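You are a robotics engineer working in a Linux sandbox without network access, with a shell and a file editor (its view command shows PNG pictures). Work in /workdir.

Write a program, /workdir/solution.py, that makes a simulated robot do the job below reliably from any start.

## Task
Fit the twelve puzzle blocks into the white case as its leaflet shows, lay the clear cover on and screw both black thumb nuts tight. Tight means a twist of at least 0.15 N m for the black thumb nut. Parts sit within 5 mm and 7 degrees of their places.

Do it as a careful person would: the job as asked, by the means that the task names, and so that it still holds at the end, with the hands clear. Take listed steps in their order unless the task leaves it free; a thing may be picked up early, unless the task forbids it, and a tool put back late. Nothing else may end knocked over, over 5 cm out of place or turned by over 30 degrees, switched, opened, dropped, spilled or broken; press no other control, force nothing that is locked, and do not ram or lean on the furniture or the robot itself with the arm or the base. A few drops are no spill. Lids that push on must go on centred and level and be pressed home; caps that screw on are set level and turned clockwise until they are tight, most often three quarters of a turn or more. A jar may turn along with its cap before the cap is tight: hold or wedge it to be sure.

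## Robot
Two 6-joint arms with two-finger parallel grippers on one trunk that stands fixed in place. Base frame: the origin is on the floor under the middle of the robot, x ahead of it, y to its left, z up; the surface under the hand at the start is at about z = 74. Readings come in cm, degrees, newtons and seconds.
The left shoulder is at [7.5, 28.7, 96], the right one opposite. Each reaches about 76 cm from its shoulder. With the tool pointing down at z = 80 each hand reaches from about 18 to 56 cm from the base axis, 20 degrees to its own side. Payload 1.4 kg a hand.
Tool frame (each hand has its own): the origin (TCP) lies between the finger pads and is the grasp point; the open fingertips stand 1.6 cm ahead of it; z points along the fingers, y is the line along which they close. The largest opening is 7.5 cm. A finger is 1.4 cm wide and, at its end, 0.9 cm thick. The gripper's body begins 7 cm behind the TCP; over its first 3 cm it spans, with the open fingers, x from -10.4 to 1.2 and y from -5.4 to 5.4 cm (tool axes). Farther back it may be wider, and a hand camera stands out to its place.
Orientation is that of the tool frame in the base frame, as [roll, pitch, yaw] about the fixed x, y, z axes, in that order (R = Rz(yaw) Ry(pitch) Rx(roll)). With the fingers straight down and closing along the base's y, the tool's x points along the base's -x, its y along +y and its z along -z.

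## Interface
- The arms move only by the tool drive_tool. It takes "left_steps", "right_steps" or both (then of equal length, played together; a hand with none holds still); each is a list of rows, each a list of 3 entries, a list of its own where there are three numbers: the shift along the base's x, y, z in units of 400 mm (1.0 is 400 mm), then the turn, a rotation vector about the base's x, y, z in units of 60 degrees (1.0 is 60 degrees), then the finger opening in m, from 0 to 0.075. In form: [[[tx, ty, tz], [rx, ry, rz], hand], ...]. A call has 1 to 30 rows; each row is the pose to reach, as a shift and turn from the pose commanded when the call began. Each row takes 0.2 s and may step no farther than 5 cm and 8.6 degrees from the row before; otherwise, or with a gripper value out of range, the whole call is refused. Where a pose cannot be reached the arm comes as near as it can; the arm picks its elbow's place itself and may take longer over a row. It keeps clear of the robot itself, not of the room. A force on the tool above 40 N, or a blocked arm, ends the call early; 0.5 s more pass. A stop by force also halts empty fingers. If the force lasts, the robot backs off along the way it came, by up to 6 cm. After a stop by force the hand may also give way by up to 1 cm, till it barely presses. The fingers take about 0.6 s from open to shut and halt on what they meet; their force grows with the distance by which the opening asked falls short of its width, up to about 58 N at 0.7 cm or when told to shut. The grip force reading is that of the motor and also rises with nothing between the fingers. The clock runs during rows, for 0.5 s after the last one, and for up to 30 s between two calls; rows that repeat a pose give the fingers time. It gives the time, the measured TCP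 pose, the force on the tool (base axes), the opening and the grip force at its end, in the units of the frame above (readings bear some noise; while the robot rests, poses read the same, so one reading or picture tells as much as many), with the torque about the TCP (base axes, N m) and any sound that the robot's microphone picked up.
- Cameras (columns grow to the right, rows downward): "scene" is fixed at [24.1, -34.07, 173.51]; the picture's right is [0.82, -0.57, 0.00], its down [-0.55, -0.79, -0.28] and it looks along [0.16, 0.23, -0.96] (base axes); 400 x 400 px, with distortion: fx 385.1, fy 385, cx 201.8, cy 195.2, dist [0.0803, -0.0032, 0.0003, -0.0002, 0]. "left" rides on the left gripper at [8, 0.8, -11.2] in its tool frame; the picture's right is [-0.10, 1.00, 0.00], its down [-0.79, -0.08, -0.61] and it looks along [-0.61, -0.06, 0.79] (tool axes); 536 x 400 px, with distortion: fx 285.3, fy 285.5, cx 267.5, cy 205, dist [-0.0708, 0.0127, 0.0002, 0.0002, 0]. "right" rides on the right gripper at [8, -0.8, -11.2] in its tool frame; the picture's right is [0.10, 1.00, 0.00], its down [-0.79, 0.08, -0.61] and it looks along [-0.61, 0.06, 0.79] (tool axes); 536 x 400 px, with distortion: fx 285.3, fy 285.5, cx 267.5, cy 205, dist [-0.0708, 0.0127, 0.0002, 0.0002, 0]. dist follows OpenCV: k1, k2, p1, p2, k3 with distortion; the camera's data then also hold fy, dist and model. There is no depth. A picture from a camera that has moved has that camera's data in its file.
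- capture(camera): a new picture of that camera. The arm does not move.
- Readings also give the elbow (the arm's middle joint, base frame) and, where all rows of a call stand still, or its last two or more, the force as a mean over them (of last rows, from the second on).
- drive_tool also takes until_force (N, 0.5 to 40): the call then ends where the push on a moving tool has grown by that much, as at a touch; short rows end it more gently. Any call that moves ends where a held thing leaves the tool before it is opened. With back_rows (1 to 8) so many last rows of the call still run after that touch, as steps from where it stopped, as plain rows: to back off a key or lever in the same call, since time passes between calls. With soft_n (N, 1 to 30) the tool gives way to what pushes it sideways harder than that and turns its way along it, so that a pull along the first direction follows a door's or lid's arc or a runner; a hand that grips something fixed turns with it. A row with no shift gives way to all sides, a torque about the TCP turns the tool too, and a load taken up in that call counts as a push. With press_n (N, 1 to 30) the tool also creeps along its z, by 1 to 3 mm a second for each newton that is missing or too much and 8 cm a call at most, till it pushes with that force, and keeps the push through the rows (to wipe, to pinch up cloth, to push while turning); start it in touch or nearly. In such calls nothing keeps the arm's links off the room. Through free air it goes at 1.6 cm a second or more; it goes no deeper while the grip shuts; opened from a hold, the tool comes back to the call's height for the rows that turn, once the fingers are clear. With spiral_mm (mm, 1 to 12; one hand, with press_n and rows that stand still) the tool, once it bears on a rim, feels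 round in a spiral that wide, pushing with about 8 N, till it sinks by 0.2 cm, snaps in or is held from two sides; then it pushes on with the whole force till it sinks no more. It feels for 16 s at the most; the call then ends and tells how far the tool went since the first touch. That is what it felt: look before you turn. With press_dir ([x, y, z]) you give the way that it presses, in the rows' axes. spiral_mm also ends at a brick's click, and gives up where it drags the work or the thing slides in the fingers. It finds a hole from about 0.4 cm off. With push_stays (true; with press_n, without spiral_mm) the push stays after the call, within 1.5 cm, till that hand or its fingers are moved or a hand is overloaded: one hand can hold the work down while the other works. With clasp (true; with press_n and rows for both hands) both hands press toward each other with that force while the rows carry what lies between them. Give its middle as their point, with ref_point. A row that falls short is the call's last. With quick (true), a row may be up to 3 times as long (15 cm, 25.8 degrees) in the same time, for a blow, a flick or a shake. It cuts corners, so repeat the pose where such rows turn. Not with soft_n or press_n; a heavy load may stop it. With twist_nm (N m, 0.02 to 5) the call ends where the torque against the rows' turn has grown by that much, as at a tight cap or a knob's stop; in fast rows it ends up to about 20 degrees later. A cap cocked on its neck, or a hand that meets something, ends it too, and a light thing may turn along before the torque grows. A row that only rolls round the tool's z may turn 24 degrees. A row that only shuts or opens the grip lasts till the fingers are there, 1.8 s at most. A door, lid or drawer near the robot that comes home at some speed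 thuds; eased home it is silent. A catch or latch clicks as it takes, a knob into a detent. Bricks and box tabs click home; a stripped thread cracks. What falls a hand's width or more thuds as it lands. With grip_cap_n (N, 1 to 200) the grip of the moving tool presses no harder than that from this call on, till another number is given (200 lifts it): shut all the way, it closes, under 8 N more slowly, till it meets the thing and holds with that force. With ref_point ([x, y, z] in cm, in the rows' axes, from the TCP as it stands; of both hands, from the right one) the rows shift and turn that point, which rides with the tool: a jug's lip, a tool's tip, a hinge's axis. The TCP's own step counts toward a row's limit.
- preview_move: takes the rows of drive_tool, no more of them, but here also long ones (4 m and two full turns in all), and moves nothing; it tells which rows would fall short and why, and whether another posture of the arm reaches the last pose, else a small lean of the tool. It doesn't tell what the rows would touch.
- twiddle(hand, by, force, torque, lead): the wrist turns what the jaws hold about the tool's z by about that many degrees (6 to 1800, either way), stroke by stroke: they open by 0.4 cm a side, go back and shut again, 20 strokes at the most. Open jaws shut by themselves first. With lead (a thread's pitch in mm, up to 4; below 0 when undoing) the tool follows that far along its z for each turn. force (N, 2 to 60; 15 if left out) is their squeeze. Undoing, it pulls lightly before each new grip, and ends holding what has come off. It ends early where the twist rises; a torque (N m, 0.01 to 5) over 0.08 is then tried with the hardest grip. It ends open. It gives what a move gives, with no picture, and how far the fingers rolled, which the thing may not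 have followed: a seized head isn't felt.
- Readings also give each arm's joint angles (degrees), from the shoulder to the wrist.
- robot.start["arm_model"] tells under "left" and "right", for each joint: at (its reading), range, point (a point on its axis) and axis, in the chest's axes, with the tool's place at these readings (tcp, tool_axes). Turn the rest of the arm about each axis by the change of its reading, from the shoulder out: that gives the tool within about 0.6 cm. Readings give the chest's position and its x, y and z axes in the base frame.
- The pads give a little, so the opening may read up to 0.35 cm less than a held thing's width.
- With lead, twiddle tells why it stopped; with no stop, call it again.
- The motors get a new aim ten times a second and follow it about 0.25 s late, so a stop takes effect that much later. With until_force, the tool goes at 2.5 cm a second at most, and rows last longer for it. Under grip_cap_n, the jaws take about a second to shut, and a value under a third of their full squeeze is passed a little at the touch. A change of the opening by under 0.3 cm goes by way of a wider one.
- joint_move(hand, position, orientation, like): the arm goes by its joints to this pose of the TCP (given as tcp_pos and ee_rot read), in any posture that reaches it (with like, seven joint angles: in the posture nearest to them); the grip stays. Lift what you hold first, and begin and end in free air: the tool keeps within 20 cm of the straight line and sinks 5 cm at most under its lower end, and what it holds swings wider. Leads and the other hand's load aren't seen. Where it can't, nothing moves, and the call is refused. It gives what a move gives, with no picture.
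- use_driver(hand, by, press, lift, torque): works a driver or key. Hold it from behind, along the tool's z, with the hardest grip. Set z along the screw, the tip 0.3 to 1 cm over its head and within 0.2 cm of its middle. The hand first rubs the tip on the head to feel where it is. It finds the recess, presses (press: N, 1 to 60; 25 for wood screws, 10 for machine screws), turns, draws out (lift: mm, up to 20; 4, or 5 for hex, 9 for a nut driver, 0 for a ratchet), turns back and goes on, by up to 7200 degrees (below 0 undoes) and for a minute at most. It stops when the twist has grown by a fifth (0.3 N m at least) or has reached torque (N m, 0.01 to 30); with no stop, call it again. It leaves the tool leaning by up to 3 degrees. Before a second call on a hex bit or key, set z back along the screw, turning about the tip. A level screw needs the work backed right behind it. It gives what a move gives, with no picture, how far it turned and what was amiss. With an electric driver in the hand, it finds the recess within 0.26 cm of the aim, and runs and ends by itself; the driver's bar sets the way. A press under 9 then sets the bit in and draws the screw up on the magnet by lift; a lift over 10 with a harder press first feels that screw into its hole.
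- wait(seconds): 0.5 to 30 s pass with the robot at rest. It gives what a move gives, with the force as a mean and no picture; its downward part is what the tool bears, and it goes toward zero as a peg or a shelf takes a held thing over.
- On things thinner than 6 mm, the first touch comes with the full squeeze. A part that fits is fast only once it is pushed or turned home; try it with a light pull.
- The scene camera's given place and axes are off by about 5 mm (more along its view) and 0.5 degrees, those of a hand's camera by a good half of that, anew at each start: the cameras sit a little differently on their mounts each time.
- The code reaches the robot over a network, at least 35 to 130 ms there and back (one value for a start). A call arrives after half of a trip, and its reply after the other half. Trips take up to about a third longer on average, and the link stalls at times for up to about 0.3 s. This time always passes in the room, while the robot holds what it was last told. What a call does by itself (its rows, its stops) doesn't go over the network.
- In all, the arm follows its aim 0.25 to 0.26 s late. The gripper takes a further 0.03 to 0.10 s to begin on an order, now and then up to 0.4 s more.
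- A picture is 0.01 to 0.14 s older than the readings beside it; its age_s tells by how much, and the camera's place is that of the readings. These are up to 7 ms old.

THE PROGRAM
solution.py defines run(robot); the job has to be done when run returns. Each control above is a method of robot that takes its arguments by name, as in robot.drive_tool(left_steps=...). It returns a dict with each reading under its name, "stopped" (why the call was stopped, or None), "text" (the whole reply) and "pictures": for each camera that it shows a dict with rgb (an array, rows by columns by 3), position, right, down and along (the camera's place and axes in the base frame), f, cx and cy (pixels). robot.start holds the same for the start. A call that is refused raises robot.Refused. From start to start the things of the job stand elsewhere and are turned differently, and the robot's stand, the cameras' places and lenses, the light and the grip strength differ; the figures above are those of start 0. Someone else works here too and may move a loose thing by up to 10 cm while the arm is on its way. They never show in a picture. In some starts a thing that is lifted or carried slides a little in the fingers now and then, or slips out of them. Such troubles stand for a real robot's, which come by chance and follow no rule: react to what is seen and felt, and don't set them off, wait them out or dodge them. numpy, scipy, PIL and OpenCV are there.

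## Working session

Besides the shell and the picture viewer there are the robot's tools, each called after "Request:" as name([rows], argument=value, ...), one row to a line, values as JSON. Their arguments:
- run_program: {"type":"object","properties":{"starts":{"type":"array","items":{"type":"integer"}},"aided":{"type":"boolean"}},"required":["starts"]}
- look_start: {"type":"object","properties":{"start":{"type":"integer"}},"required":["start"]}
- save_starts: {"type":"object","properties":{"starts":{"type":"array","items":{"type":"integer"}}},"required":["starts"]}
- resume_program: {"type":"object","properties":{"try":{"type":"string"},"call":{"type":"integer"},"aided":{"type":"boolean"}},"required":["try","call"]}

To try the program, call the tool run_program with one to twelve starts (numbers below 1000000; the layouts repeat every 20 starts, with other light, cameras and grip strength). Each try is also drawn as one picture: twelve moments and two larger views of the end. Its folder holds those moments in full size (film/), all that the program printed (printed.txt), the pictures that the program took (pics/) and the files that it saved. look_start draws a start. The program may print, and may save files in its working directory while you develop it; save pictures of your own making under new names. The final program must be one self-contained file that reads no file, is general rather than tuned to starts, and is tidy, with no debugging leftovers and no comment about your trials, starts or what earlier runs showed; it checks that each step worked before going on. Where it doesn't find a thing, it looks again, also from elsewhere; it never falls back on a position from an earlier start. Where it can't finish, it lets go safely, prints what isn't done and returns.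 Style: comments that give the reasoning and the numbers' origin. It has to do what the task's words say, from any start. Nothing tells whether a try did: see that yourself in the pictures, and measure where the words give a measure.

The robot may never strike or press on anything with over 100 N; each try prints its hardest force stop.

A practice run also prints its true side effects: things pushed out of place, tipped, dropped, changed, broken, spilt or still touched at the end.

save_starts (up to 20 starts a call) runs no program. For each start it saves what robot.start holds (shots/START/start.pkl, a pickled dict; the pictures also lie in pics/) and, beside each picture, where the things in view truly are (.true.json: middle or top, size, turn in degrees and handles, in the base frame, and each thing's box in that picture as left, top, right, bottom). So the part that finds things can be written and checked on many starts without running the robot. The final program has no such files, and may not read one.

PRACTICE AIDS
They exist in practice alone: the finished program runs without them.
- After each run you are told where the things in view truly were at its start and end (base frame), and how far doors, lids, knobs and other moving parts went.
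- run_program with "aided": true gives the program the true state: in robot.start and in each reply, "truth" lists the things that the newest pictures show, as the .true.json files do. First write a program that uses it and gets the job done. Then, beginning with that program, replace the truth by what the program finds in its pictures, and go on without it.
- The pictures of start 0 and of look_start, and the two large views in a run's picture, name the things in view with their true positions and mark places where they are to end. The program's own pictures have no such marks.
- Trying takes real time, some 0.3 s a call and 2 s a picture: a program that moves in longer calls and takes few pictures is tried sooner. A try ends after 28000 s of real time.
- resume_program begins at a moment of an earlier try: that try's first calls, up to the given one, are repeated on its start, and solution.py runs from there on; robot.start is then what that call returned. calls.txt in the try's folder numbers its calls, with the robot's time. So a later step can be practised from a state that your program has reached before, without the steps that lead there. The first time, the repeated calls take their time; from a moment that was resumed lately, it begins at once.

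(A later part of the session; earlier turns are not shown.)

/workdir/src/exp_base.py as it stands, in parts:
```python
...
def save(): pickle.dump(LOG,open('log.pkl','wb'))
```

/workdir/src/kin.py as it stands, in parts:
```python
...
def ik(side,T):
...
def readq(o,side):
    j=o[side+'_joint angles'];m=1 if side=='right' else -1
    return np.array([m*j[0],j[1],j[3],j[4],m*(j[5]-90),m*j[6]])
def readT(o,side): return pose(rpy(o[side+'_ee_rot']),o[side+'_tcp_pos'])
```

Request:
run_program(starts=[0,1,3,6,8,9,10,13], aided=true)

```text
start 0: the program ran to its end; ended at 315 s after 217 calls; force stops 0; side effects: none; picture: runs/006_start0/film.png
truly, at the start (base frame, cm): puzzle case middle [42.4, -3.0, 75.9], turned -90.0 degrees; straight puzzle block middle [34.3, 18.0, 74.9], turned -169.0 degrees; squat puzzle block middle [50.6, 23.9, 74.9], turned 44.0 degrees; branched puzzle block middle [60.0, -23.0, 74.9], turned -90.0 degrees; corner puzzle block middle [52.9, -25.6, 74.9], turned -140.0 degrees; elbow puzzle block middle [63.6, -32.2, 74.9], turned 55.0 degrees; cross puzzle block middle [67.7, 21.1, 74.9], turned -7.0 degrees; forked puzzle block middle [43.6, -26.0, 74.9], turned -97.0 degrees; zigzag puzzle block middle [57.5, 10.5, 74.9], turned 19.0 degrees; arch puzzle block middle [45.6, -36.4, 74.9], turned 175.0 degrees; hammer puzzle block middle [40.4, 16.0, 74.9], turned -91.0 degrees; stair puzzle block middle [36.2, 27.3, 74.9], turned 60.0 degrees; stepped puzzle block middle [36.7, -34.7, 74.9], turned 168.0 degrees; window cover middle [56.5, -6.0, 75.1], turned -90.0 degrees; black thumb nut middle [33.6, 10.8, 74.7], turned 175.0 degrees; black thumb nut middle [59.9, 19.2, 74.7], turned -135.0 degrees
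truly, at the end (base frame, cm): puzzle case middle [42.4, -3.0, 75.9], turned -90.0 degrees; straight puzzle block middle [34.3, 18.0, 74.9], turned -169.0 degrees; squat puzzle block middle [50.6, 23.9, 74.9], turned 44.0 degrees; branched puzzle block middle [60.0, -23.0, 74.9], turned -90.0 degrees; corner puzzle block middle [52.9, -25.6, 74.9], turned -140.0 degrees; elbow puzzle block middle [63.6, -32.2, 74.9], turned 55.0 degrees; cross puzzle block middle [67.7, 21.1, 74.9], turned -7.0 degrees; forked puzzle block middle [43.6, -26.0, 74.9], turned -97.0 degrees; zigzag puzzle block middle [57.5, 10.5, 74.9], turned 19.0 degrees; arch puzzle block middle [45.6, -36.4, 74.9], turned 175.0 degrees; hammer puzzle block middle [40.4, 16.0, 74.9], turned -91.0 degrees; stair puzzle block middle [36.2, 27.3, 74.9], turned 60.0 degrees; stepped puzzle block middle [36.7, -34.7, 74.9], turned 168.0 degrees; window cover middle [56.5, -6.0, 75.1], turned -90.0 degrees; black thumb nut middle [33.6, 10.8, 74.7], turned 175.0 degrees; black thumb nut middle [59.9, 19.2, 74.7], turned -135.0 degrees
real 378.20818758010864 1797837802.8286462

start 1: the program ran to its end; ended at 340 s after 216 calls; force stops 0; side effects: none; picture: runs/006_start1/film.png
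truly, at the start (base frame, cm): puzzle case middle [38.0, -4.9, 75.9], turned -86.0 degrees; straight puzzle block middle [52.2, 26.4, 74.9], turned -7.0 degrees; squat puzzle block middle [32.4, 20.7, 74.9], turned 3.0 degrees; branched puzzle block middle [51.2, -28.6, 74.9], turned -112.0 degrees; corner puzzle block middle [31.6, -35.8, 74.9], turned 151.0 degrees; elbow puzzle block middle [59.5, -32.8, 74.9], turned 149.0 degrees; cross puzzle block middle [44.3, 25.7, 74.9], turned -69.0 degrees; forked puzzle block middle [31.5, -25.5, 74.9], turned 160.0 degrees; zigzag puzzle block middle [42.0, 15.7, 74.9], turned -37.0 degrees; arch puzzle block middle [43.4, -21.6, 74.9], turned -39.0 degrees; hammer puzzle block middle [50.7, 14.9, 74.9], turned -139.0 degrees; stair puzzle block middle [68.2, 23.8, 74.9], turned 62.0 degrees; stepped puzzle block middle [44.6, -30.7, 74.9], turned 95.0 degrees; window cover middle [51.5, -6.0, 75.1], turned -90.0 degrees; black thumb nut middle [30.2, 12.0, 74.7], turned 20.0 degrees; black thumb nut middle [32.0, 27.1, 74.7], turned 17.0 degrees
truly, at the end (base frame, cm): puzzle case middle [38.0, -4.9, 75.9], turned -86.0 degrees; straight puzzle block middle [52.2, 26.4, 74.9], turned -7.0 degrees; squat puzzle block middle [32.4, 20.7, 74.9], turned 3.0 degrees; branched puzzle block middle [51.2, -28.6, 74.9], turned -112.0 degrees; corner puzzle block middle [31.6, -35.8, 74.9], turned 151.0 degrees; elbow puzzle block middle [59.5, -32.8, 74.9], turned 149.0 degrees; cross puzzle block middle [44.3, 25.7, 74.9], turned -69.0 degrees; forked puzzle block middle [31.5, -25.5, 74.9], turned 160.0 degrees; zigzag puzzle block middle [42.0, 15.7, 74.9], turned -37.0 degrees; arch puzzle block middle [43.4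, -21.6, 74.9], turned -39.0 degrees; hammer puzzle block middle [50.7, 14.9, 74.9], turned -139.0 degrees; stair puzzle block middle [68.2, 23.8, 74.9], turned 62.0 degrees; stepped puzzle block middle [44.6, -30.7, 74.9], turned 95.0 degrees; window cover middle [51.5, -6.0, 75.1], turned -90.0 degrees; black thumb nut middle [30.2, 12.0, 74.7], turned 20.0 degrees; black thumb nut middle [32.0, 27.1, 74.7], turned 17.0 degrees
real 392.03674483299255 1797837807.083045

start 3: the program ran to its end; ended at 328 s after 219 calls; force stops 0; side effects: none; picture: runs/006_start3/film.png
truly, at the start (base frame, cm): puzzle case middle [40.0, 3.8, 75.9], turned -88.0 degrees; straight puzzle block middle [70.4, 32.3, 74.9], turned 61.0 degrees; squat puzzle block middle [33.7, 19.7, 74.9], turned -4.0 degrees; branched puzzle block middle [46.4, -26.7, 74.9], turned -122.0 degrees; corner puzzle block middle [31.4, -18.2, 74.9], turned -34.0 degrees; elbow puzzle block middle [68.7, -24.6, 74.9], turned -81.0 degrees; cross puzzle block middle [49.2, 33.9, 74.9], turned -103.0 degrees; forked puzzle block middle [40.1, -12.3, 74.9], turned -178.0 degrees; zigzag puzzle block middle [49.4, 22.3, 74.9], turned -42.0 degrees; arch puzzle block middle [39.3, -19.1, 74.9], turned 174.0 degrees; hammer puzzle block middle [58.0, 30.9, 74.9], turned 100.0 degrees; stair puzzle block middle [39.8, 23.9, 74.9], turned -84.0 degrees; stepped puzzle block middle [48.7, -17.4, 74.9], turned -96.0 degrees; window cover middle [54.5, 0.1, 75.1], turned -81.0 degrees; black thumb nut middle [39.7, 30.9, 74.7], turned -13.0 degrees; black thumb nut middle [41.0, 36.6, 74.7], turned 120.0 degrees
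truly, at the end (base frame, cm): puzzle case middle [40.0, 3.8, 75.9], turned -88.0 degrees; straight puzzle block middle [70.4, 32.3, 74.9], turned 61.0 degrees; squat puzzle block middle [33.7, 19.7, 74.9], turned -4.0 degrees; branched puzzle block middle [46.4, -26.7, 74.9], turned -122.0 degrees; corner puzzle block middle [31.4, -18.2, 74.9], turned -34.0 degrees; elbow puzzle block middle [68.7, -24.6, 74.9], turned -81.0 degrees; cross puzzle block middle [49.2, 33.9, 74.9], turned -103.0 degrees; forked puzzle block middle [40.1, -12.3, 74.9], turned -178.0 degrees; zigzag puzzle block middle [49.4, 22.3, 74.9], turned -42.0 degrees; arch puzzle block middle [39.3, -19.1, 74.9], turned 174.0 degrees; hammer puzzle block middle [58.0, 30.9, 74.9], turned 100.0 degrees; stair puzzle block middle [39.8, 23.9, 74.9], turned -84.0 degrees; stepped puzzle block middle [48.7, -17.4, 74.9], turned -96.0 degrees; window cover middle [54.5, 0.1, 75.1], turned -81.0 degrees; black thumb nut middle [39.7, 30.9, 74.7], turned -13.0 degrees; black thumb nut middle [41.0, 36.6, 74.7], turned 120.0 degrees
real 393.5233838558197 1797837827.862626

start 6: the program ran to its end; ended at 345 s after 220 calls; force stops 0; side effects: none; picture: runs/006_start6/film.png
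truly, at the start (base frame, cm): puzzle case middle [29.5, -11.2, 75.9], turned -89.0 degrees; straight puzzle block middle [42.5, 8.0, 74.9], turned 41.0 degrees; squat puzzle block middle [33.6, 19.6, 74.9], turned 73.0 degrees; branched puzzle block middle [50.8, -29.1, 74.9], turned -84.0 degrees; corner puzzle block middle [55.6, -39.5, 74.9], turned 64.0 degrees; elbow puzzle block middle [44.5, -37.5, 74.9], turned -99.0 degrees; cross puzzle block middle [43.3, 22.4, 74.9], turned 87.0 degrees; forked puzzle block middle [27.5, -42.5, 74.9], turned 79.0 degrees; zigzag puzzle block middle [25.2, 7.9, 74.9], turned -10.0 degrees; arch puzzle block middle [25.0, -33.0, 74.9], turned 65.0 degrees; hammer puzzle block middle [53.8, 23.3, 74.9], turned 164.0 degrees; stair puzzle block middle [58.9, 15.5, 74.9], turned 89.0 degrees; stepped puzzle block middle [35.8, -28.9, 74.9], turned -70.0 degrees; window cover middle [43.5, -10.8, 75.1], turned -94.0 degrees; black thumb nut middle [34.3, 6.1, 74.7], turned 84.0 degrees; black thumb nut middle [52.7, 15.6, 74.7], turned -174.0 degrees
truly, at the end (base frame, cm): puzzle case middle [29.5, -11.2, 75.9], turned -89.0 degrees; straight puzzle block middle [42.5, 8.0, 74.9], turned 41.0 degrees; squat puzzle block middle [33.6, 19.6, 74.9], turned 73.0 degrees; branched puzzle block middle [50.8, -29.1, 74.9], turned -84.0 degrees; corner puzzle block middle [55.6, -39.5, 74.9], turned 64.0 degrees; elbow puzzle block middle [44.5, -37.5, 74.9], turned -99.0 degrees; cross puzzle block middle [43.3, 22.4, 74.9], turned 87.0 degrees; forked puzzle block middle [27.5, -42.5, 74.9], turned 79.0 degrees; zigzag puzzle block middle [25.2, 7.9, 74.9], turned -10.0 degrees; arch puzzle block middle [25.0, -33.0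, 74.9], turned 65.0 degrees; hammer puzzle block middle [53.8, 23.3, 74.9], turned 164.0 degrees; stair puzzle block middle [58.9, 15.5, 74.9], turned 89.0 degrees; stepped puzzle block middle [35.8, -28.9, 74.9], turned -70.0 degrees; window cover middle [43.5, -10.8, 75.1], turned -94.0 degrees; black thumb nut middle [34.3, 6.1, 74.7], turned 84.0 degrees; black thumb nut middle [52.7, 15.6, 74.7], turned -174.0 degrees
real 391.28633737564087 1797837831.1623375

start 8: the program ran to its end; ended at 334 s after 217 calls; force stops 0; side effects: none; picture: runs/006_start8/film.png
truly, at the start (base frame, cm): puzzle case middle [37.6, 9.6, 75.9], turned -83.0 degrees; straight puzzle block middle [68.0, 37.1, 74.9], turned 44.0 degrees; squat puzzle block middle [45.6, 30.7, 74.9], turned 89.0 degrees; branched puzzle block middle [44.5, -24.3, 74.9], turned 83.0 degrees; corner puzzle block middle [31.3, -8.5, 74.9], turned 109.0 degrees; elbow puzzle block middle [52.0, -15.2, 74.9], turned 3.0 degrees; cross puzzle block middle [40.0, 41.8, 74.9], turned -174.0 degrees; forked puzzle block middle [44.4, -8.5, 74.9], turned 2.0 degrees; zigzag puzzle block middle [31.7, 38.9, 74.9], turned -18.0 degrees; arch puzzle block middle [36.8, -22.3, 74.9], turned -155.0 degrees; hammer puzzle block middle [48.3, 37.0, 74.9], turned 158.0 degrees; stair puzzle block middle [31.0, 29.2, 74.9], turned -85.0 degrees; stepped puzzle block middle [52.5, -8.1, 74.9], turned 95.0 degrees; window cover middle [51.5, 9.0, 75.1], turned -90.0 degrees; black thumb nut middle [57.3, 35.1, 74.7], turned 4.0 degrees; black thumb nut middle [27.8, 15.2, 74.7], turned -14.0 degrees
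truly, at the end (base frame, cm): puzzle case middle [37.6, 9.6, 75.9], turned -83.0 degrees; straight puzzle block middle [68.0, 37.1, 74.9], turned 44.0 degrees; squat puzzle block middle [45.6, 30.7, 74.9], turned 89.0 degrees; branched puzzle block middle [44.5, -24.3, 74.9], turned 83.0 degrees; corner puzzle block middle [31.3, -8.5, 74.9], turned 109.0 degrees; elbow puzzle block middle [52.0, -15.2, 74.9], turned 3.0 degrees; cross puzzle block middle [40.0, 41.8, 74.9], turned -174.0 degrees; forked puzzle block middle [44.4, -8.5, 74.9], turned 2.0 degrees; zigzag puzzle block middle [31.7, 38.9, 74.9], turned -18.0 degrees; arch puzzle block middle [36.8, -22.3, 74.9], turned -155.0 degrees; hammer puzzle block middle [48.3, 37.0, 74.9], turned 158.0 degrees; stair puzzle block middle [31.0, 29.2, 74.9], turned -85.0 degrees; window cover middle [51.5, 9.0, 75.1], turned -90.0 degrees; black thumb nut middle [57.3, 35.1, 74.7], turned 4.0 degrees; black thumb nut middle [27.8, 15.2, 74.7], turned -14.0 degrees; brass thumb nut middle [36.5, -28.5, 74.7], turned 0.0 degrees
real 384.01076078414917 1797837804.3170016

start 9: the program ran to its end; ended at 340 s after 219 calls; force stops 0; side effects: none; picture: runs/006_start9/film.png
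truly, at the start (base frame, cm): puzzle case middle [30.6, -0.4, 75.9], turned -94.0 degrees; straight puzzle block middle [44.2, 30.0, 74.9], turned 116.0 degrees; squat puzzle block middle [24.1, 26.4, 74.9], turned -78.0 degrees; branched puzzle block middle [50.6, -29.6, 74.9], turned -98.0 degrees; corner puzzle block middle [42.7, -29.9, 74.9], turned 1.0 degrees; elbow puzzle block middle [61.4, -30.3, 74.9], turned 169.0 degrees; cross puzzle block middle [40.0, 22.5, 74.9], turned 100.0 degrees; forked puzzle block middle [49.2, -19.3, 74.9], turned 46.0 degrees; zigzag puzzle block middle [31.3, 25.5, 74.9], turned 87.0 degrees; arch puzzle block middle [34.0, -28.3, 74.9], turned 163.0 degrees; hammer puzzle block middle [46.3, 14.7, 74.9], turned -76.0 degrees; stair puzzle block middle [23.6, 17.7, 74.9], turned 130.0 degrees; stepped puzzle block middle [34.8, -18.4, 74.9], turned -160.0 degrees; window cover middle [45.9, -1.9, 75.1], turned -87.0 degrees; black thumb nut middle [35.1, 17.0, 74.7], turned -94.0 degrees; black thumb nut middle [49.7, 22.4, 74.7], turned -9.0 degrees
truly, at the end (base frame, cm): puzzle case middle [30.6, -0.4, 75.9], turned -94.0 degrees; straight puzzle block middle [44.2, 30.0, 74.9], turned 116.0 degrees; squat puzzle block middle [24.1, 26.4, 74.9], turned -78.0 degrees; branched puzzle block middle [50.6, -29.6, 74.9], turned -98.0 degrees; corner puzzle block middle [42.7, -29.9, 74.9], turned 1.0 degrees; elbow puzzle block middle [61.4, -30.3, 74.9], turned 169.0 degrees; cross puzzle block middle [40.0, 22.5, 74.9], turned 100.0 degrees; forked puzzle block middle [49.2, -19.3, 74.9], turned 46.0 degrees; zigzag puzzle block middle [31.3, 25.5, 74.9], turned 87.0 degrees; arch puzzle block middle [34.0,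 -28.3, 74.9], turned 163.0 degrees; hammer puzzle block middle [46.3, 14.7, 74.9], turned -76.0 degrees; stair puzzle block middle [23.6, 17.7, 74.9], turned 130.0 degrees; stepped puzzle block middle [34.8, -18.4, 74.9], turned -160.0 degrees; window cover middle [45.9, -1.9, 75.1], turned -87.0 degrees; black thumb nut middle [35.1, 17.0, 74.7], turned -94.0 degrees; black thumb nut middle [49.7, 22.4, 74.7], turned -9.0 degrees
real 391.48405051231384 1797837828.265753

start 10: the program ran to its end; ended at 340 s after 219 calls; force stops 0; side effects: none; picture: runs/006_start10/film.png
truly, at the start (base frame, cm): puzzle case middle [35.2, 3.7, 75.9], turned -81.0 degrees; straight puzzle block middle [48.6, 29.7, 74.9], turned -5.0 degrees; squat puzzle block middle [31.4, 33.7, 74.9], turned 43.0 degrees; branched puzzle block middle [56.3, -22.2, 74.9], turned 117.0 degrees; corner puzzle block middle [38.1, -19.1, 74.9], turned -7.0 degrees; elbow puzzle block middle [47.7, -19.7, 74.9], turned 9.0 degrees; cross puzzle block middle [43.5, 28.5, 74.9], turned -90.0 degrees; forked puzzle block middle [30.1, -19.5, 74.9], turned 1.0 degrees; zigzag puzzle block middle [36.4, 23.5, 74.9], turned -17.0 degrees; arch puzzle block middle [47.1, -12.1, 74.9], turned -62.0 degrees; hammer puzzle block middle [55.1, 25.9, 74.9], turned 175.0 degrees; stair puzzle block middle [47.5, 20.4, 74.9], turned 146.0 degrees; stepped puzzle block middle [30.1, -29.3, 74.9], turned -80.0 degrees; window cover middle [51.5, 4.0, 75.1], turned -90.0 degrees; black thumb nut middle [43.7, 35.2, 74.7], turned 49.0 degrees; black thumb nut middle [66.2, 36.7, 74.7], turned 7.0 degrees
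truly, at the end (base frame, cm): puzzle case middle [35.2, 3.7, 75.9], turned -81.0 degrees; straight puzzle block middle [48.6, 29.7, 74.9], turned -5.0 degrees; squat puzzle block middle [31.4, 33.7, 74.9], turned 43.0 degrees; branched puzzle block middle [56.3, -22.2, 74.9], turned 117.0 degrees; corner puzzle block middle [38.1, -19.1, 74.9], turned -7.0 degrees; elbow puzzle block middle [47.7, -19.7, 74.9], turned 9.0 degrees; cross puzzle block middle [43.5, 28.5, 74.9], turned -90.0 degrees; forked puzzle block middle [30.1, -19.5, 74.9], turned 1.0 degrees; zigzag puzzle block middle [36.4, 23.5, 74.9], turned -17.0 degrees; arch puzzle block middle [47.1, -12.1, 74.9], turned -62.0 degrees; hammer puzzle block middle [55.1, 25.9, 74.9], turned 175.0 degrees; stair puzzle block middle [47.5, 20.4, 74.9], turned 146.0 degrees; stepped puzzle block middle [30.1, -29.3, 74.9], turned -80.0 degrees; window cover middle [51.5, 4.0, 75.1], turned -90.0 degrees; black thumb nut middle [43.7, 35.2, 74.7], turned 49.0 degrees; black thumb nut middle [66.2, 36.7, 74.7], turned 7.0 degrees
real 391.627183675766 1797837802.8574688

start 13: the program ran to its end; ended at 323 s after 216 calls; force stops 0; side effects: none; picture: runs/006_start13/film.png
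truly, at the start (base frame, cm): puzzle case middle [41.5, 9.0, 75.9], turned -90.0 degrees; straight puzzle block middle [55.5, 41.6, 74.9], turned -101.0 degrees; squat puzzle block middle [38.5, 39.3, 74.9], turned 168.0 degrees; branched puzzle block middle [57.0, -6.0, 74.9], turned -82.0 degrees; corner puzzle block middle [70.7, -18.7, 74.9], turned 105.0 degrees; elbow puzzle block middle [63.1, -17.1, 74.9], turned 98.0 degrees; cross puzzle block middle [46.5, 36.9, 74.9], turned -42.0 degrees; forked puzzle block middle [53.8, -14.8, 74.9], turned 157.0 degrees; zigzag puzzle block middle [44.1, 26.3, 74.9], turned -69.0 degrees; arch puzzle block middle [46.3, -14.4, 74.9], turned 56.0 degrees; hammer puzzle block middle [52.0, 27.0, 74.9], turned 178.0 degrees; stair puzzle block middle [38.8, -9.6, 74.9], turned -116.0 degrees; stepped puzzle block middle [38.7, -22.4, 74.9], turned -179.0 degrees; window cover middle [56.5, 10.8, 75.1], turned -89.0 degrees; black thumb nut middle [37.9, 27.4, 74.7], turned 4.0 degrees; black thumb nut middle [67.5, 35.7, 74.7], turned -107.0 degrees
truly, at the end (base frame, cm): puzzle case middle [41.5, 9.0, 75.9], turned -90.0 degrees; straight puzzle block middle [55.5, 41.6, 74.9], turned -101.0 degrees; squat puzzle block middle [38.5, 39.3, 74.9], turned 168.0 degrees; branched puzzle block middle [57.0, -6.0, 74.9], turned -82.0 degrees; corner puzzle block middle [70.7, -18.7, 74.9], turned 105.0 degrees; elbow puzzle block middle [63.1, -17.1, 74.9], turned 98.0 degrees; cross puzzle block middle [46.5, 36.9, 74.9], turned -42.0 degrees; forked puzzle block middle [53.8, -14.8, 74.9], turned 157.0 degrees; zigzag puzzle block middle [44.1, 26.3, 74.9], turned -69.0 degrees; arch puzzle block middle [46.3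, -14.4, 74.9], turned 56.0 degrees; hammer puzzle block middle [52.0, 27.0, 74.9], turned 178.0 degrees; stair puzzle block middle [38.8, -9.6, 74.9], turned -116.0 degrees; stepped puzzle block middle [38.7, -22.4, 74.9], turned -179.0 degrees; window cover middle [56.5, 10.8, 75.1], turned -89.0 degrees; black thumb nut middle [37.9, 27.4, 74.7], turned 4.0 degrees; black thumb nut middle [67.5, 35.7, 74.7], turned -107.0 degrees
real 412.47667384147644 1797837832.1116755
```

```bash
cd /workdir; cat > an2.py <<'E'
import sys;sys.path.insert(0,'src')
from kin import *
import pickle,glob
np.set_printoptions(precision=2,suppress=True,linewidth=200)
for d in sorted(glob.glob('runs/006_*')):
  L=pickle.load(open(d+'/log.pkl','rb'))
  for side in('left','right'):
    for tag in('rep','dither'):
        E=[e for e in L if e['side']==side and e['kind']=='move' and e['tag']==tag]
        P=np.array([(readT(e['o'],side)[:3,3]-e['cmd'][:3,3])*10 for e in E])
        dq=np.array([readq(e['o'],side)-ik(side,e['cmd']) for e in E])
        print(d[-7:],side[0],tag[:3],'mean',P.mean(0),'sd',P.std(0),'dq',dq.mean(0),dq.std(0),'dt',round(E[-1]['o']['time']-E[-2]['o']['time'],1))
E
python3 an2.py
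```

```text
_start0 l rep mean [ 0.84 -0.08  3.19] sd [0.39 0.77 0.88] dq [ 0.08 -0.39  0.01  0.04  0.07 -0.02] [0.07 0.12 0.19 0.17 0.12 0.13] dt 2.6
_start0 l dit mean [ 0.14 -0.13  0.06] sd [0.77 0.76 1.35] dq [ 0.03 -0.08  0.16 -0.23  0.07 -0.08] [0.1  0.16 0.17 0.21 0.12 0.11] dt 5.1
_start0 r rep mean [0.89 0.95 2.74] sd [0.88 0.67 0.84] dq [ 0.04 -0.33 -0.12  0.09  0.    0.03] [0.12 0.13 0.19 0.17 0.07 0.06] dt 2.5
_start0 r dit mean [ 0.38  0.39 -0.07] sd [0.72 0.41 0.97] dq [ 0.02  0.09 -0.09 -0.02  0.03 -0.02] [0.07 0.09 0.16 0.17 0.04 0.13] dt 5.1
_start1 l rep mean [ 0.58 -0.22  2.7 ] sd [0.91 1.13 0.83] dq [ 0.05 -0.41  0.07 -0.02  0.05 -0.03] [0.14 0.21 0.32 0.35 0.08 0.12] dt 2.7
_start1 l dit mean [-0.04  0.14 -0.77] sd [0.5  0.82 1.16] dq [ 0.04  0.06  0.11 -0.14  0.05 -0.09] [0.1  0.23 0.33 0.25 0.07 0.12] dt 5.3
_start1 r rep mean [0.85 0.45 2.31] sd [0.76 0.37 0.83] dq [-0.03 -0.38  0.05 -0.05 -0.05 -0.01] [0.06 0.14 0.21 0.17 0.08 0.06] dt 2.7
_start1 r dit mean [-0.1  -0.33 -0.01] sd [0.85 0.82 1.03] dq [-0.03 -0.08  0.11 -0.11 -0.02 -0.05] [0.12 0.17 0.15 0.15 0.07 0.11] dt 5.3
start10 l rep mean [ 0.49 -0.54  2.49] sd [0.76 0.41 0.23] dq [-0.03 -0.38  0.06 -0.04 -0.04 -0.06] [0.09 0.11 0.18 0.21 0.15 0.09] dt 2.6
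start10 l dit mean [-0.2  -0.26 -0.65] sd [0.6  0.71 0.95] dq [-0.08  0.14 -0.   -0.07 -0.15 -0.12] [0.09 0.16 0.15 0.17 0.1  0.13] dt 5.2
start10 r rep mean [0.34 0.55 2.7 ] sd [0.59 0.81 0.91] dq [ 0.01 -0.28 -0.1   0.12  0.04  0.02] [0.1  0.22 0.24 0.24 0.07 0.05] dt 2.7
start10 r dit mean [-0.03 -0.06 -1.  ] sd [0.53 0.41 1.23] dq [-0.03  0.11  0.06 -0.09 -0.08 -0.02] [0.09 0.22 0.2  0.12 0.04 0.09] dt 5.2
start13 l rep mean [ 1.27 -0.68  2.58] sd [0.33 0.5  0.58] dq [-0.03 -0.39  0.06 -0.19 -0.07 -0.03] [0.05 0.11 0.12 0.18 0.09 0.07] dt 2.6
start13 l dit mean [ 0.19 -0.42 -0.26] sd [0.3  0.58 0.4 ] dq [-0.08  0.    0.14 -0.27 -0.08 -0.07] [0.08 0.07 0.1  0.13 0.07 0.09] dt 5.2
start13 r rep mean [0.21 0.96 3.28] sd [0.75 0.6  0.72] dq [ 0.12 -0.37 -0.09  0.11  0.14  0.12] [0.1  0.12 0.23 0.19 0.11 0.09] dt 2.6
start13 r dit mean [ 0.21  0.5  -0.3 ] sd [0.5  0.58 0.74] dq [ 0.07  0.1  -0.09 -0.05  0.07  0.02] [0.06 0.06 0.22 0.17 0.07 0.05] dt 5.1
_start3 l rep mean [-0.01 -0.7   2.22] sd [0.55 0.6  0.69] dq [-0.03 -0.38  0.11 -0.04  0.1  -0.03] [0.07 0.13 0.17 0.17 0.04 0.09] dt 2.6
_start3 l dit mean [-0.07  0.2  -0.59] sd [0.42 0.68 0.94] dq [-0.02 -0.02  0.13 -0.18 -0.05 -0.08] [0.06 0.09 0.16 0.15 0.04 0.09] dt 5.2
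_start3 r rep mean [0.4  0.22 2.72] sd [0.83 0.67 0.64] dq [-0.   -0.53  0.32 -0.2  -0.03  0.02] [0.13 0.22 0.29 0.25 0.1  0.05] dt 2.9
_start3 r dit mean [-0.1   0.22 -0.62] sd [0.83 0.56 0.73] dq [ 0.02  0.02  0.11 -0.15 -0.06 -0.07] [0.07 0.08 0.22 0.17 0.1  0.1 ] dt 5.2
_start6 l rep mean [ 0.96 -0.58  3.  ] sd [1.12 0.91 1.06] dq [ 0.03 -0.34 -0.07  0.06 -0.04  0.03] [0.15 0.23 0.41 0.3  0.07 0.14] dt 2.6
_start6 l dit mean [-0.44  0.   -0.22] sd [0.76 1.03 1.13] dq [-0.   -0.12  0.29 -0.22  0.12  0.01] [0.07 0.12 0.34 0.23 0.08 0.14] dt 5.4
_start6 r rep mean [0.49 0.18 0.98] sd [0.76 0.49 0.46] dq [ 0.01 -0.22 -0.03  0.08  0.02  0.02] [0.09 0.13 0.14 0.05 0.07 0.11] dt 2.6
_start6 r dit mean [ 0.27 -0.52  0.11] sd [0.54 0.4  0.54] dq [-0.14 -0.02  0.02 -0.04 -0.01 -0.1 ] [0.1  0.14 0.11 0.12 0.07 0.12] dt 5.2
_start8 l rep mean [ 1.04 -0.28  2.16] sd [0.52 0.43 0.52] dq [ 0.08 -0.36  0.   -0.04  0.04  0.03] [0.1  0.09 0.15 0.18 0.08 0.1 ] dt 2.6
_start8 l dit mean [ 0.19  0.31 -0.37] sd [0.75 0.57 0.57] dq [ 0.    0.03  0.04 -0.06 -0.07 -0.04] [0.05 0.14 0.17 0.14 0.08 0.08] dt 5.2
_start8 r rep mean [1.09 0.37 2.89] sd [0.58 0.75 0.76] dq [-0.07 -0.44  0.15 -0.15 -0.01 -0.14] [0.1  0.13 0.3  0.23 0.05 0.11] dt 2.7
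_start8 r dit mean [-0.23  0.1  -0.53] sd [0.69 0.85 1.3 ] dq [-0.01  0.03  0.06 -0.05 -0.11 -0.03] [0.07 0.1  0.32 0.21 0.09 0.07] dt 5.2
_start9 l rep mean [ 0.92 -0.63  2.88] sd [0.88 0.77 1.07] dq [-0.02 -0.33 -0.11  0.1  -0.06 -0.01] [0.09 0.16 0.16 0.12 0.14 0.03] dt 2.6
_start9 l dit mean [-0.   -0.24 -0.69] sd [0.44 0.67 0.41] dq [-0.    0.15 -0.06 -0.05  0.   -0.06] [0.08 0.09 0.14 0.14 0.05 0.09] dt 5.2
_start9 r rep mean [0.9  0.25 1.99] sd [0.52 0.7  0.53] dq [-0.01 -0.32 -0.03  0.01  0.04 -0.08] [0.11 0.23 0.22 0.17 0.1  0.05] dt 2.7
_start9 r dit mean [ 0.48  0.03 -0.13] sd [0.55 0.75 0.74] dq [-0.06  0.05 -0.03 -0.06 -0.07 -0.14] [0.09 0.18 0.21 0.16 0.07 0.11] dt 5.2
```

```bash
cd /workdir; cat > an2.py <<'E'
import sys;sys.path.insert(0,'src')
from kin import *
import pickle,glob
np.set_printoptions(precision=2,suppress=True,linewidth=200)
for d in ['runs/006_start6','runs/006_start13']:
  L=pickle.load(open(d+'/log.pkl','rb'))
  for side in('left',):
    t=0
    for e in L:
        if e['side']==side and e['kind']=='move' and e['tag'] in('rep','dither'):
            T=readT(e['o'],side)
            print(e['tag'],'%.2f'%(e['o']['time']-t),(T[:3,3]-e['cmd'][:3,3])*10,Rot.from_matrix(T[:3,:3]@e['cmd'][:3,:3].T).as_rotvec(degrees=True),readq(e['o'],side)-ik(side,e['cmd']),e['o'][side+'_ft_force'])
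        if e['kind']=='move':t=e['o']['time'];c=e['cmd']
  print(e['o']['text'])
  dq=np.array([readq(e['o'],e['side'])-ik(e['side'],e['cmd']) for e in L if e['kind']=='pic' and e['tag']=='v']);print(dq.mean(0),dq.std(0))
E
python3 an2.py
```

```text
rep 2.70 [0.84 0.12 2.63] [-0.34 -0.21  0.12] [ 0.12 -0.65  0.63 -0.34  0.01 -0.08] [0.4, -1.1, -0.1]
rep 2.60 [ 1.64 -1.78  4.63] [-0.53 -0.5   0.09] [ 0.02 -0.55 -0.17 -0.14 -0.19 -0.08] [0.1, -0.1, 0.6]
rep 2.60 [-0.76 -0.58  1.93] [ 0.11 -0.03 -0.2 ] [-0.18  0.15 -0.67  0.66 -0.09  0.02] [-1.2, 2.2, 1.0]
rep 2.60 [ 0.44 -1.88  3.93] [-0.43 -0.24 -0.16] [-0.08 -0.25 -0.47  0.26  0.01  0.12] [1.2, -2.5, 1.3]
rep 2.60 [1.64 0.32 1.63] [-0.25 -0.17 -0.01] [ 0.22 -0.35  0.33 -0.24  0.01  0.22] [0.2, 2.0, -0.2]
rep 2.60 [1.34 0.82 2.33] [-0.19 -0.04  0.17] [ 0.12 -0.45  0.23 -0.04  0.01  0.02] [-1.0, 0.5, 0.1]
rep 2.60 [ 2.94 -0.68  4.33] [-0.52 -0.28  0.07] [ 0.22 -0.35 -0.27  0.16  0.01  0.22] [-0.6, -0.6, 0.3]
rep 2.60 [-0.36 -0.98  2.63] [-0.16 -0.13 -0.03] [-0.18 -0.25 -0.17  0.16 -0.09 -0.18] [-0.3, 0.9, 0.4]
dither 5.30 [ 0.94 -1.48  0.53] [-0.5  -0.05 -0.16] [ 0.02 -0.05  0.03 -0.34  0.21  0.22] [0.9, -2.2, -0.6]
dither 5.20 [-0.86 -0.48  0.53] [-0.28 -0.08 -0.01] [-0.08 -0.35  0.53 -0.54  0.11 -0.08] [1.6, -2.4, 0.3]
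dither 5.30 [-0.46  0.32 -0.07] [-0.05  0.12 -0.08] [ 0.02 -0.15  0.33 -0.14  0.11  0.02] [1.6, -2.6, 0.4]
dither 5.20 [-1.56  2.12 -2.37] [0.18 0.32 0.05] [ 0.02 -0.15  0.93 -0.44  0.21  0.02] [-0.9, 2.5, 0.2]
dither 5.10 [-0.66  0.52 -1.77] [ 0.04  0.16 -0.1 ] [ 0.02 -0.05  0.43 -0.24  0.11  0.12] [-0.2, 0.3, -0.7]
dither 5.20 [-0.46 -1.08 -0.17] [-0.07 -0.1   0.04] [-0.08 -0.05  0.03 -0.14  0.01 -0.18] [0.4, -0.3, -0.4]
dither 5.30 [0.54 0.02 1.03] [-0.05  0.12  0.02] [ 0.12  0.05 -0.27  0.26  0.21  0.12] [-0.7, 1.5, -0.1]
dither 5.40 [-0.96  0.12  0.53] [-0.01  0.03  0.02] [-0.08 -0.25  0.33 -0.14  0.01 -0.18] [2.2, -2.7, -0.2]
time: 345.4
left_tcp_pos: [22.1, 23.9, 96.0]
left_ee_rot: [-180.0, -0.3, 179.8]
left_ft_force: [0.0, -0.7, -0.1]
left_moment: [-0.04, -0.01, 0.02]
left_grip_width: 1.51
left_grip_force: 0.1
left_joint angles: [16.5, -12.4, 0.0, 120.2, 72.5, 89.9, 16.3]
left_elbow: [2.43, 30.99, 121.77]
right_tcp_pos: [22.1, -31.99, 95.91]
right_ee_rot: [179.9, 0.2, -179.4]
right_ft_force: [0.4, 0.3, -0.1]
right_moment: [0.0, 0.01, 0.0]
right_grip_width: 7.51
right_grip_force: 0.1
right_joint angles: [-5.4, -14.6, 0.0, 122.0, 72.5, 89.9, -6.1]
right_elbow: [1.41, -29.71, 121.66]
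right joints allow a turn about the tool's z of: [130.0, -120.0]
chest position: [0.01, -0.0, 95.99]
chest axes: [[1.0, 0.0, 0.0], [0.0, 1.0, 0.0], [0.0, 0.0, 1.0]]
[-0.02 -0.26 -0.33  0.33 -0.01  0.01] [0.17 0.24 0.37 0.27 0.26 0.23]
rep 2.70 [ 1.3  -0.54  2.83] [-0.2  -0.53  0.09] [ 0.01 -0.45  0.14 -0.29 -0.06 -0.11] [-0.7, -0.4, 0.7]
rep 2.60 [ 1.1  -1.04  3.13] [-0.16 -0.44 -0.01] [-0.09 -0.45  0.04 -0.09 -0.06 -0.01] [1.1, -0.1, -0.4]
rep 2.60 [1.9  0.36 2.63] [-0.11 -0.57  0.21] [ 0.01 -0.35 -0.06 -0.09 -0.26 -0.11] [1.6, -0.8, 0.3]
rep 2.60 [ 1.   -0.44  2.33] [-0.13 -0.34 -0.11] [ 0.01 -0.35  0.04  0.01  0.04  0.09] [-0.1, 0.6, 0.2]
rep 2.50 [ 1.4  -1.34  2.63] [-0.14 -0.66  0.01] [-0.09 -0.35  0.04 -0.29 -0.16 -0.11] [0.8, 0.1, 0.8]
rep 2.60 [ 1.5  -0.94  2.63] [-0.27 -0.72 -0.01] [ 0.01 -0.55  0.34 -0.59 -0.06 -0.01] [-1.1, 0.4, 0.2]
rep 2.60 [ 0.7  -0.44  1.23] [-0.09 -0.25 -0.01] [ 0.01 -0.15 -0.06 -0.09 -0.06 -0.01] [1.3, -2.0, -0.2]
rep 2.60 [ 1.3  -1.04  3.23] [-0.2  -0.53 -0.11] [-0.09 -0.45  0.04 -0.09  0.04 -0.01] [0.8, -0.3, 0.3]
dither 5.20 [ 0.1  -1.54 -0.47] [-0.15 -0.12 -0.14] [-0.19  0.05  0.14 -0.39  0.04 -0.11] [0.0, -0.4, 0.1]
dither 5.20 [0.8  0.06 0.13] [-0.   -0.29  0.11] [ 0.01 -0.05  0.14 -0.29 -0.16 -0.11] [2.9, -1.7, -0.2]
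dither 5.20 [0.2  0.46 0.13] [ 0.07 -0.1  -0.09] [ 0.01 -0.05  0.14 -0.09 -0.06  0.09] [0.2, 0.0, 0.5]
dither 5.30 [ 0.4  -0.54  0.13] [-0.06 -0.16 -0.01] [-0.09 -0.05  0.14 -0.29 -0.06 -0.11] [1.3, -0.8, -0.2]
dither 5.10 [-0.   -0.44 -0.57] [ 0.1  -0.    0.21] [-0.09  0.15 -0.06 -0.09 -0.16 -0.21] [-0.5, 0.5, -0.4]
dither 5.20 [-0.2  -0.94 -0.87] [-0.   -0.29 -0.09] [-0.19 -0.05  0.34 -0.49 -0.06 -0.11] [1.2, -0.7, -0.5]
dither 5.20 [ 0.3  -0.14 -0.67] [ 0.03 -0.19  0.01] [ 0.01  0.05  0.14 -0.29 -0.06 -0.01] [-0.5, 0.7, 0.9]
dither 5.20 [-0.1  -0.24  0.13] [ 0.03 -0.19  0.01] [-0.09 -0.05  0.14 -0.19 -0.16 -0.01] [-0.4, -0.3, -0.4]
time: 322.4
left_tcp_pos: [22.03, 24.08, 95.95]
left_ee_rot: [180.0, 0.1, -179.9]
left_ft_force: [1.2, -0.2, -0.1]
left_moment: [0.01, -0.01, -0.05]
left_grip_width: 7.46
left_grip_force: 0.1
left_joint angles: [16.2, -13.0, 0.0, 120.8, 72.2, 90.0, 16.3]
left_elbow: [2.24, 31.33, 121.85]
right_tcp_pos: [22.13, -31.9, 95.96]
right_ee_rot: [-180.0, 0.2, 179.8]
right_ft_force: [1.2, -0.2, 0.2]
right_moment: [-0.05, -0.02, -0.02]
right_grip_width: 7.5
right_grip_force: 0.0
right_joint angles: [-5.3, -14.6, 0.0, 121.8, 72.5, 90.0, -5.1]
right_elbow: [1.49, -29.62, 121.32]
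right joints allow a turn about the tool's z of: [130.0, -120.0]
chest position: [-0.01, -0.0, 96.01]
chest axes: [[1.0, 0.0, 0.0], [0.0, 1.0, 0.0], [0.0, 0.0, 1.0]]
[ 0.01 -0.28 -0.28  0.27 -0.04 -0.03] [0.13 0.31 0.49 0.36 0.22 0.16]
```

```bash
cd /workdir; cat > an3.py <<'E'
import numpy as np,cv2,glob
from PIL import Image
H=np.zeros((600,1440))
tiles=[]
for s in range(20):
    h2=np.zeros((150,360))
    for c in('left','right'):
        im=np.array(Image.open(f'shots/{s}/pics/000_{c}.png').convert('RGB')).astype(np.float32)/255
        hsv=cv2.cvtColor(cv2.GaussianBlur(im,(0,0),0.8),cv2.COLOR_RGB2HSV)
        m=hsv[...,2]>0.25
        h,_,_=np.histogram2d(hsv[...,1][m],(hsv[...,0][m]+60)%360,bins=[150,360],range=[[0,1],[0,360]]);h2+=h
    t=(255*np.log1p(h2)/np.log1p(300)).clip(0,255).astype(np.uint8)[::-1]
    t=cv2.applyColorMap(t,cv2.COLORMAP_INFERNO)[...,::-1].copy()
    for x in range(0,360,60): t[:,x]=90
    for y in range(0,150,30): t[y]=60
    cv2.putText(t,str(s),(320,20),0,.6,(255,255,255))
    tiles.append(t)
Image.fromarray(np.vstack([np.hstack(tiles[i*4:i*4+4]) for i in range(5)])).save('v/a.png')
E
python3 an3.py
```

```text
(no output)
```

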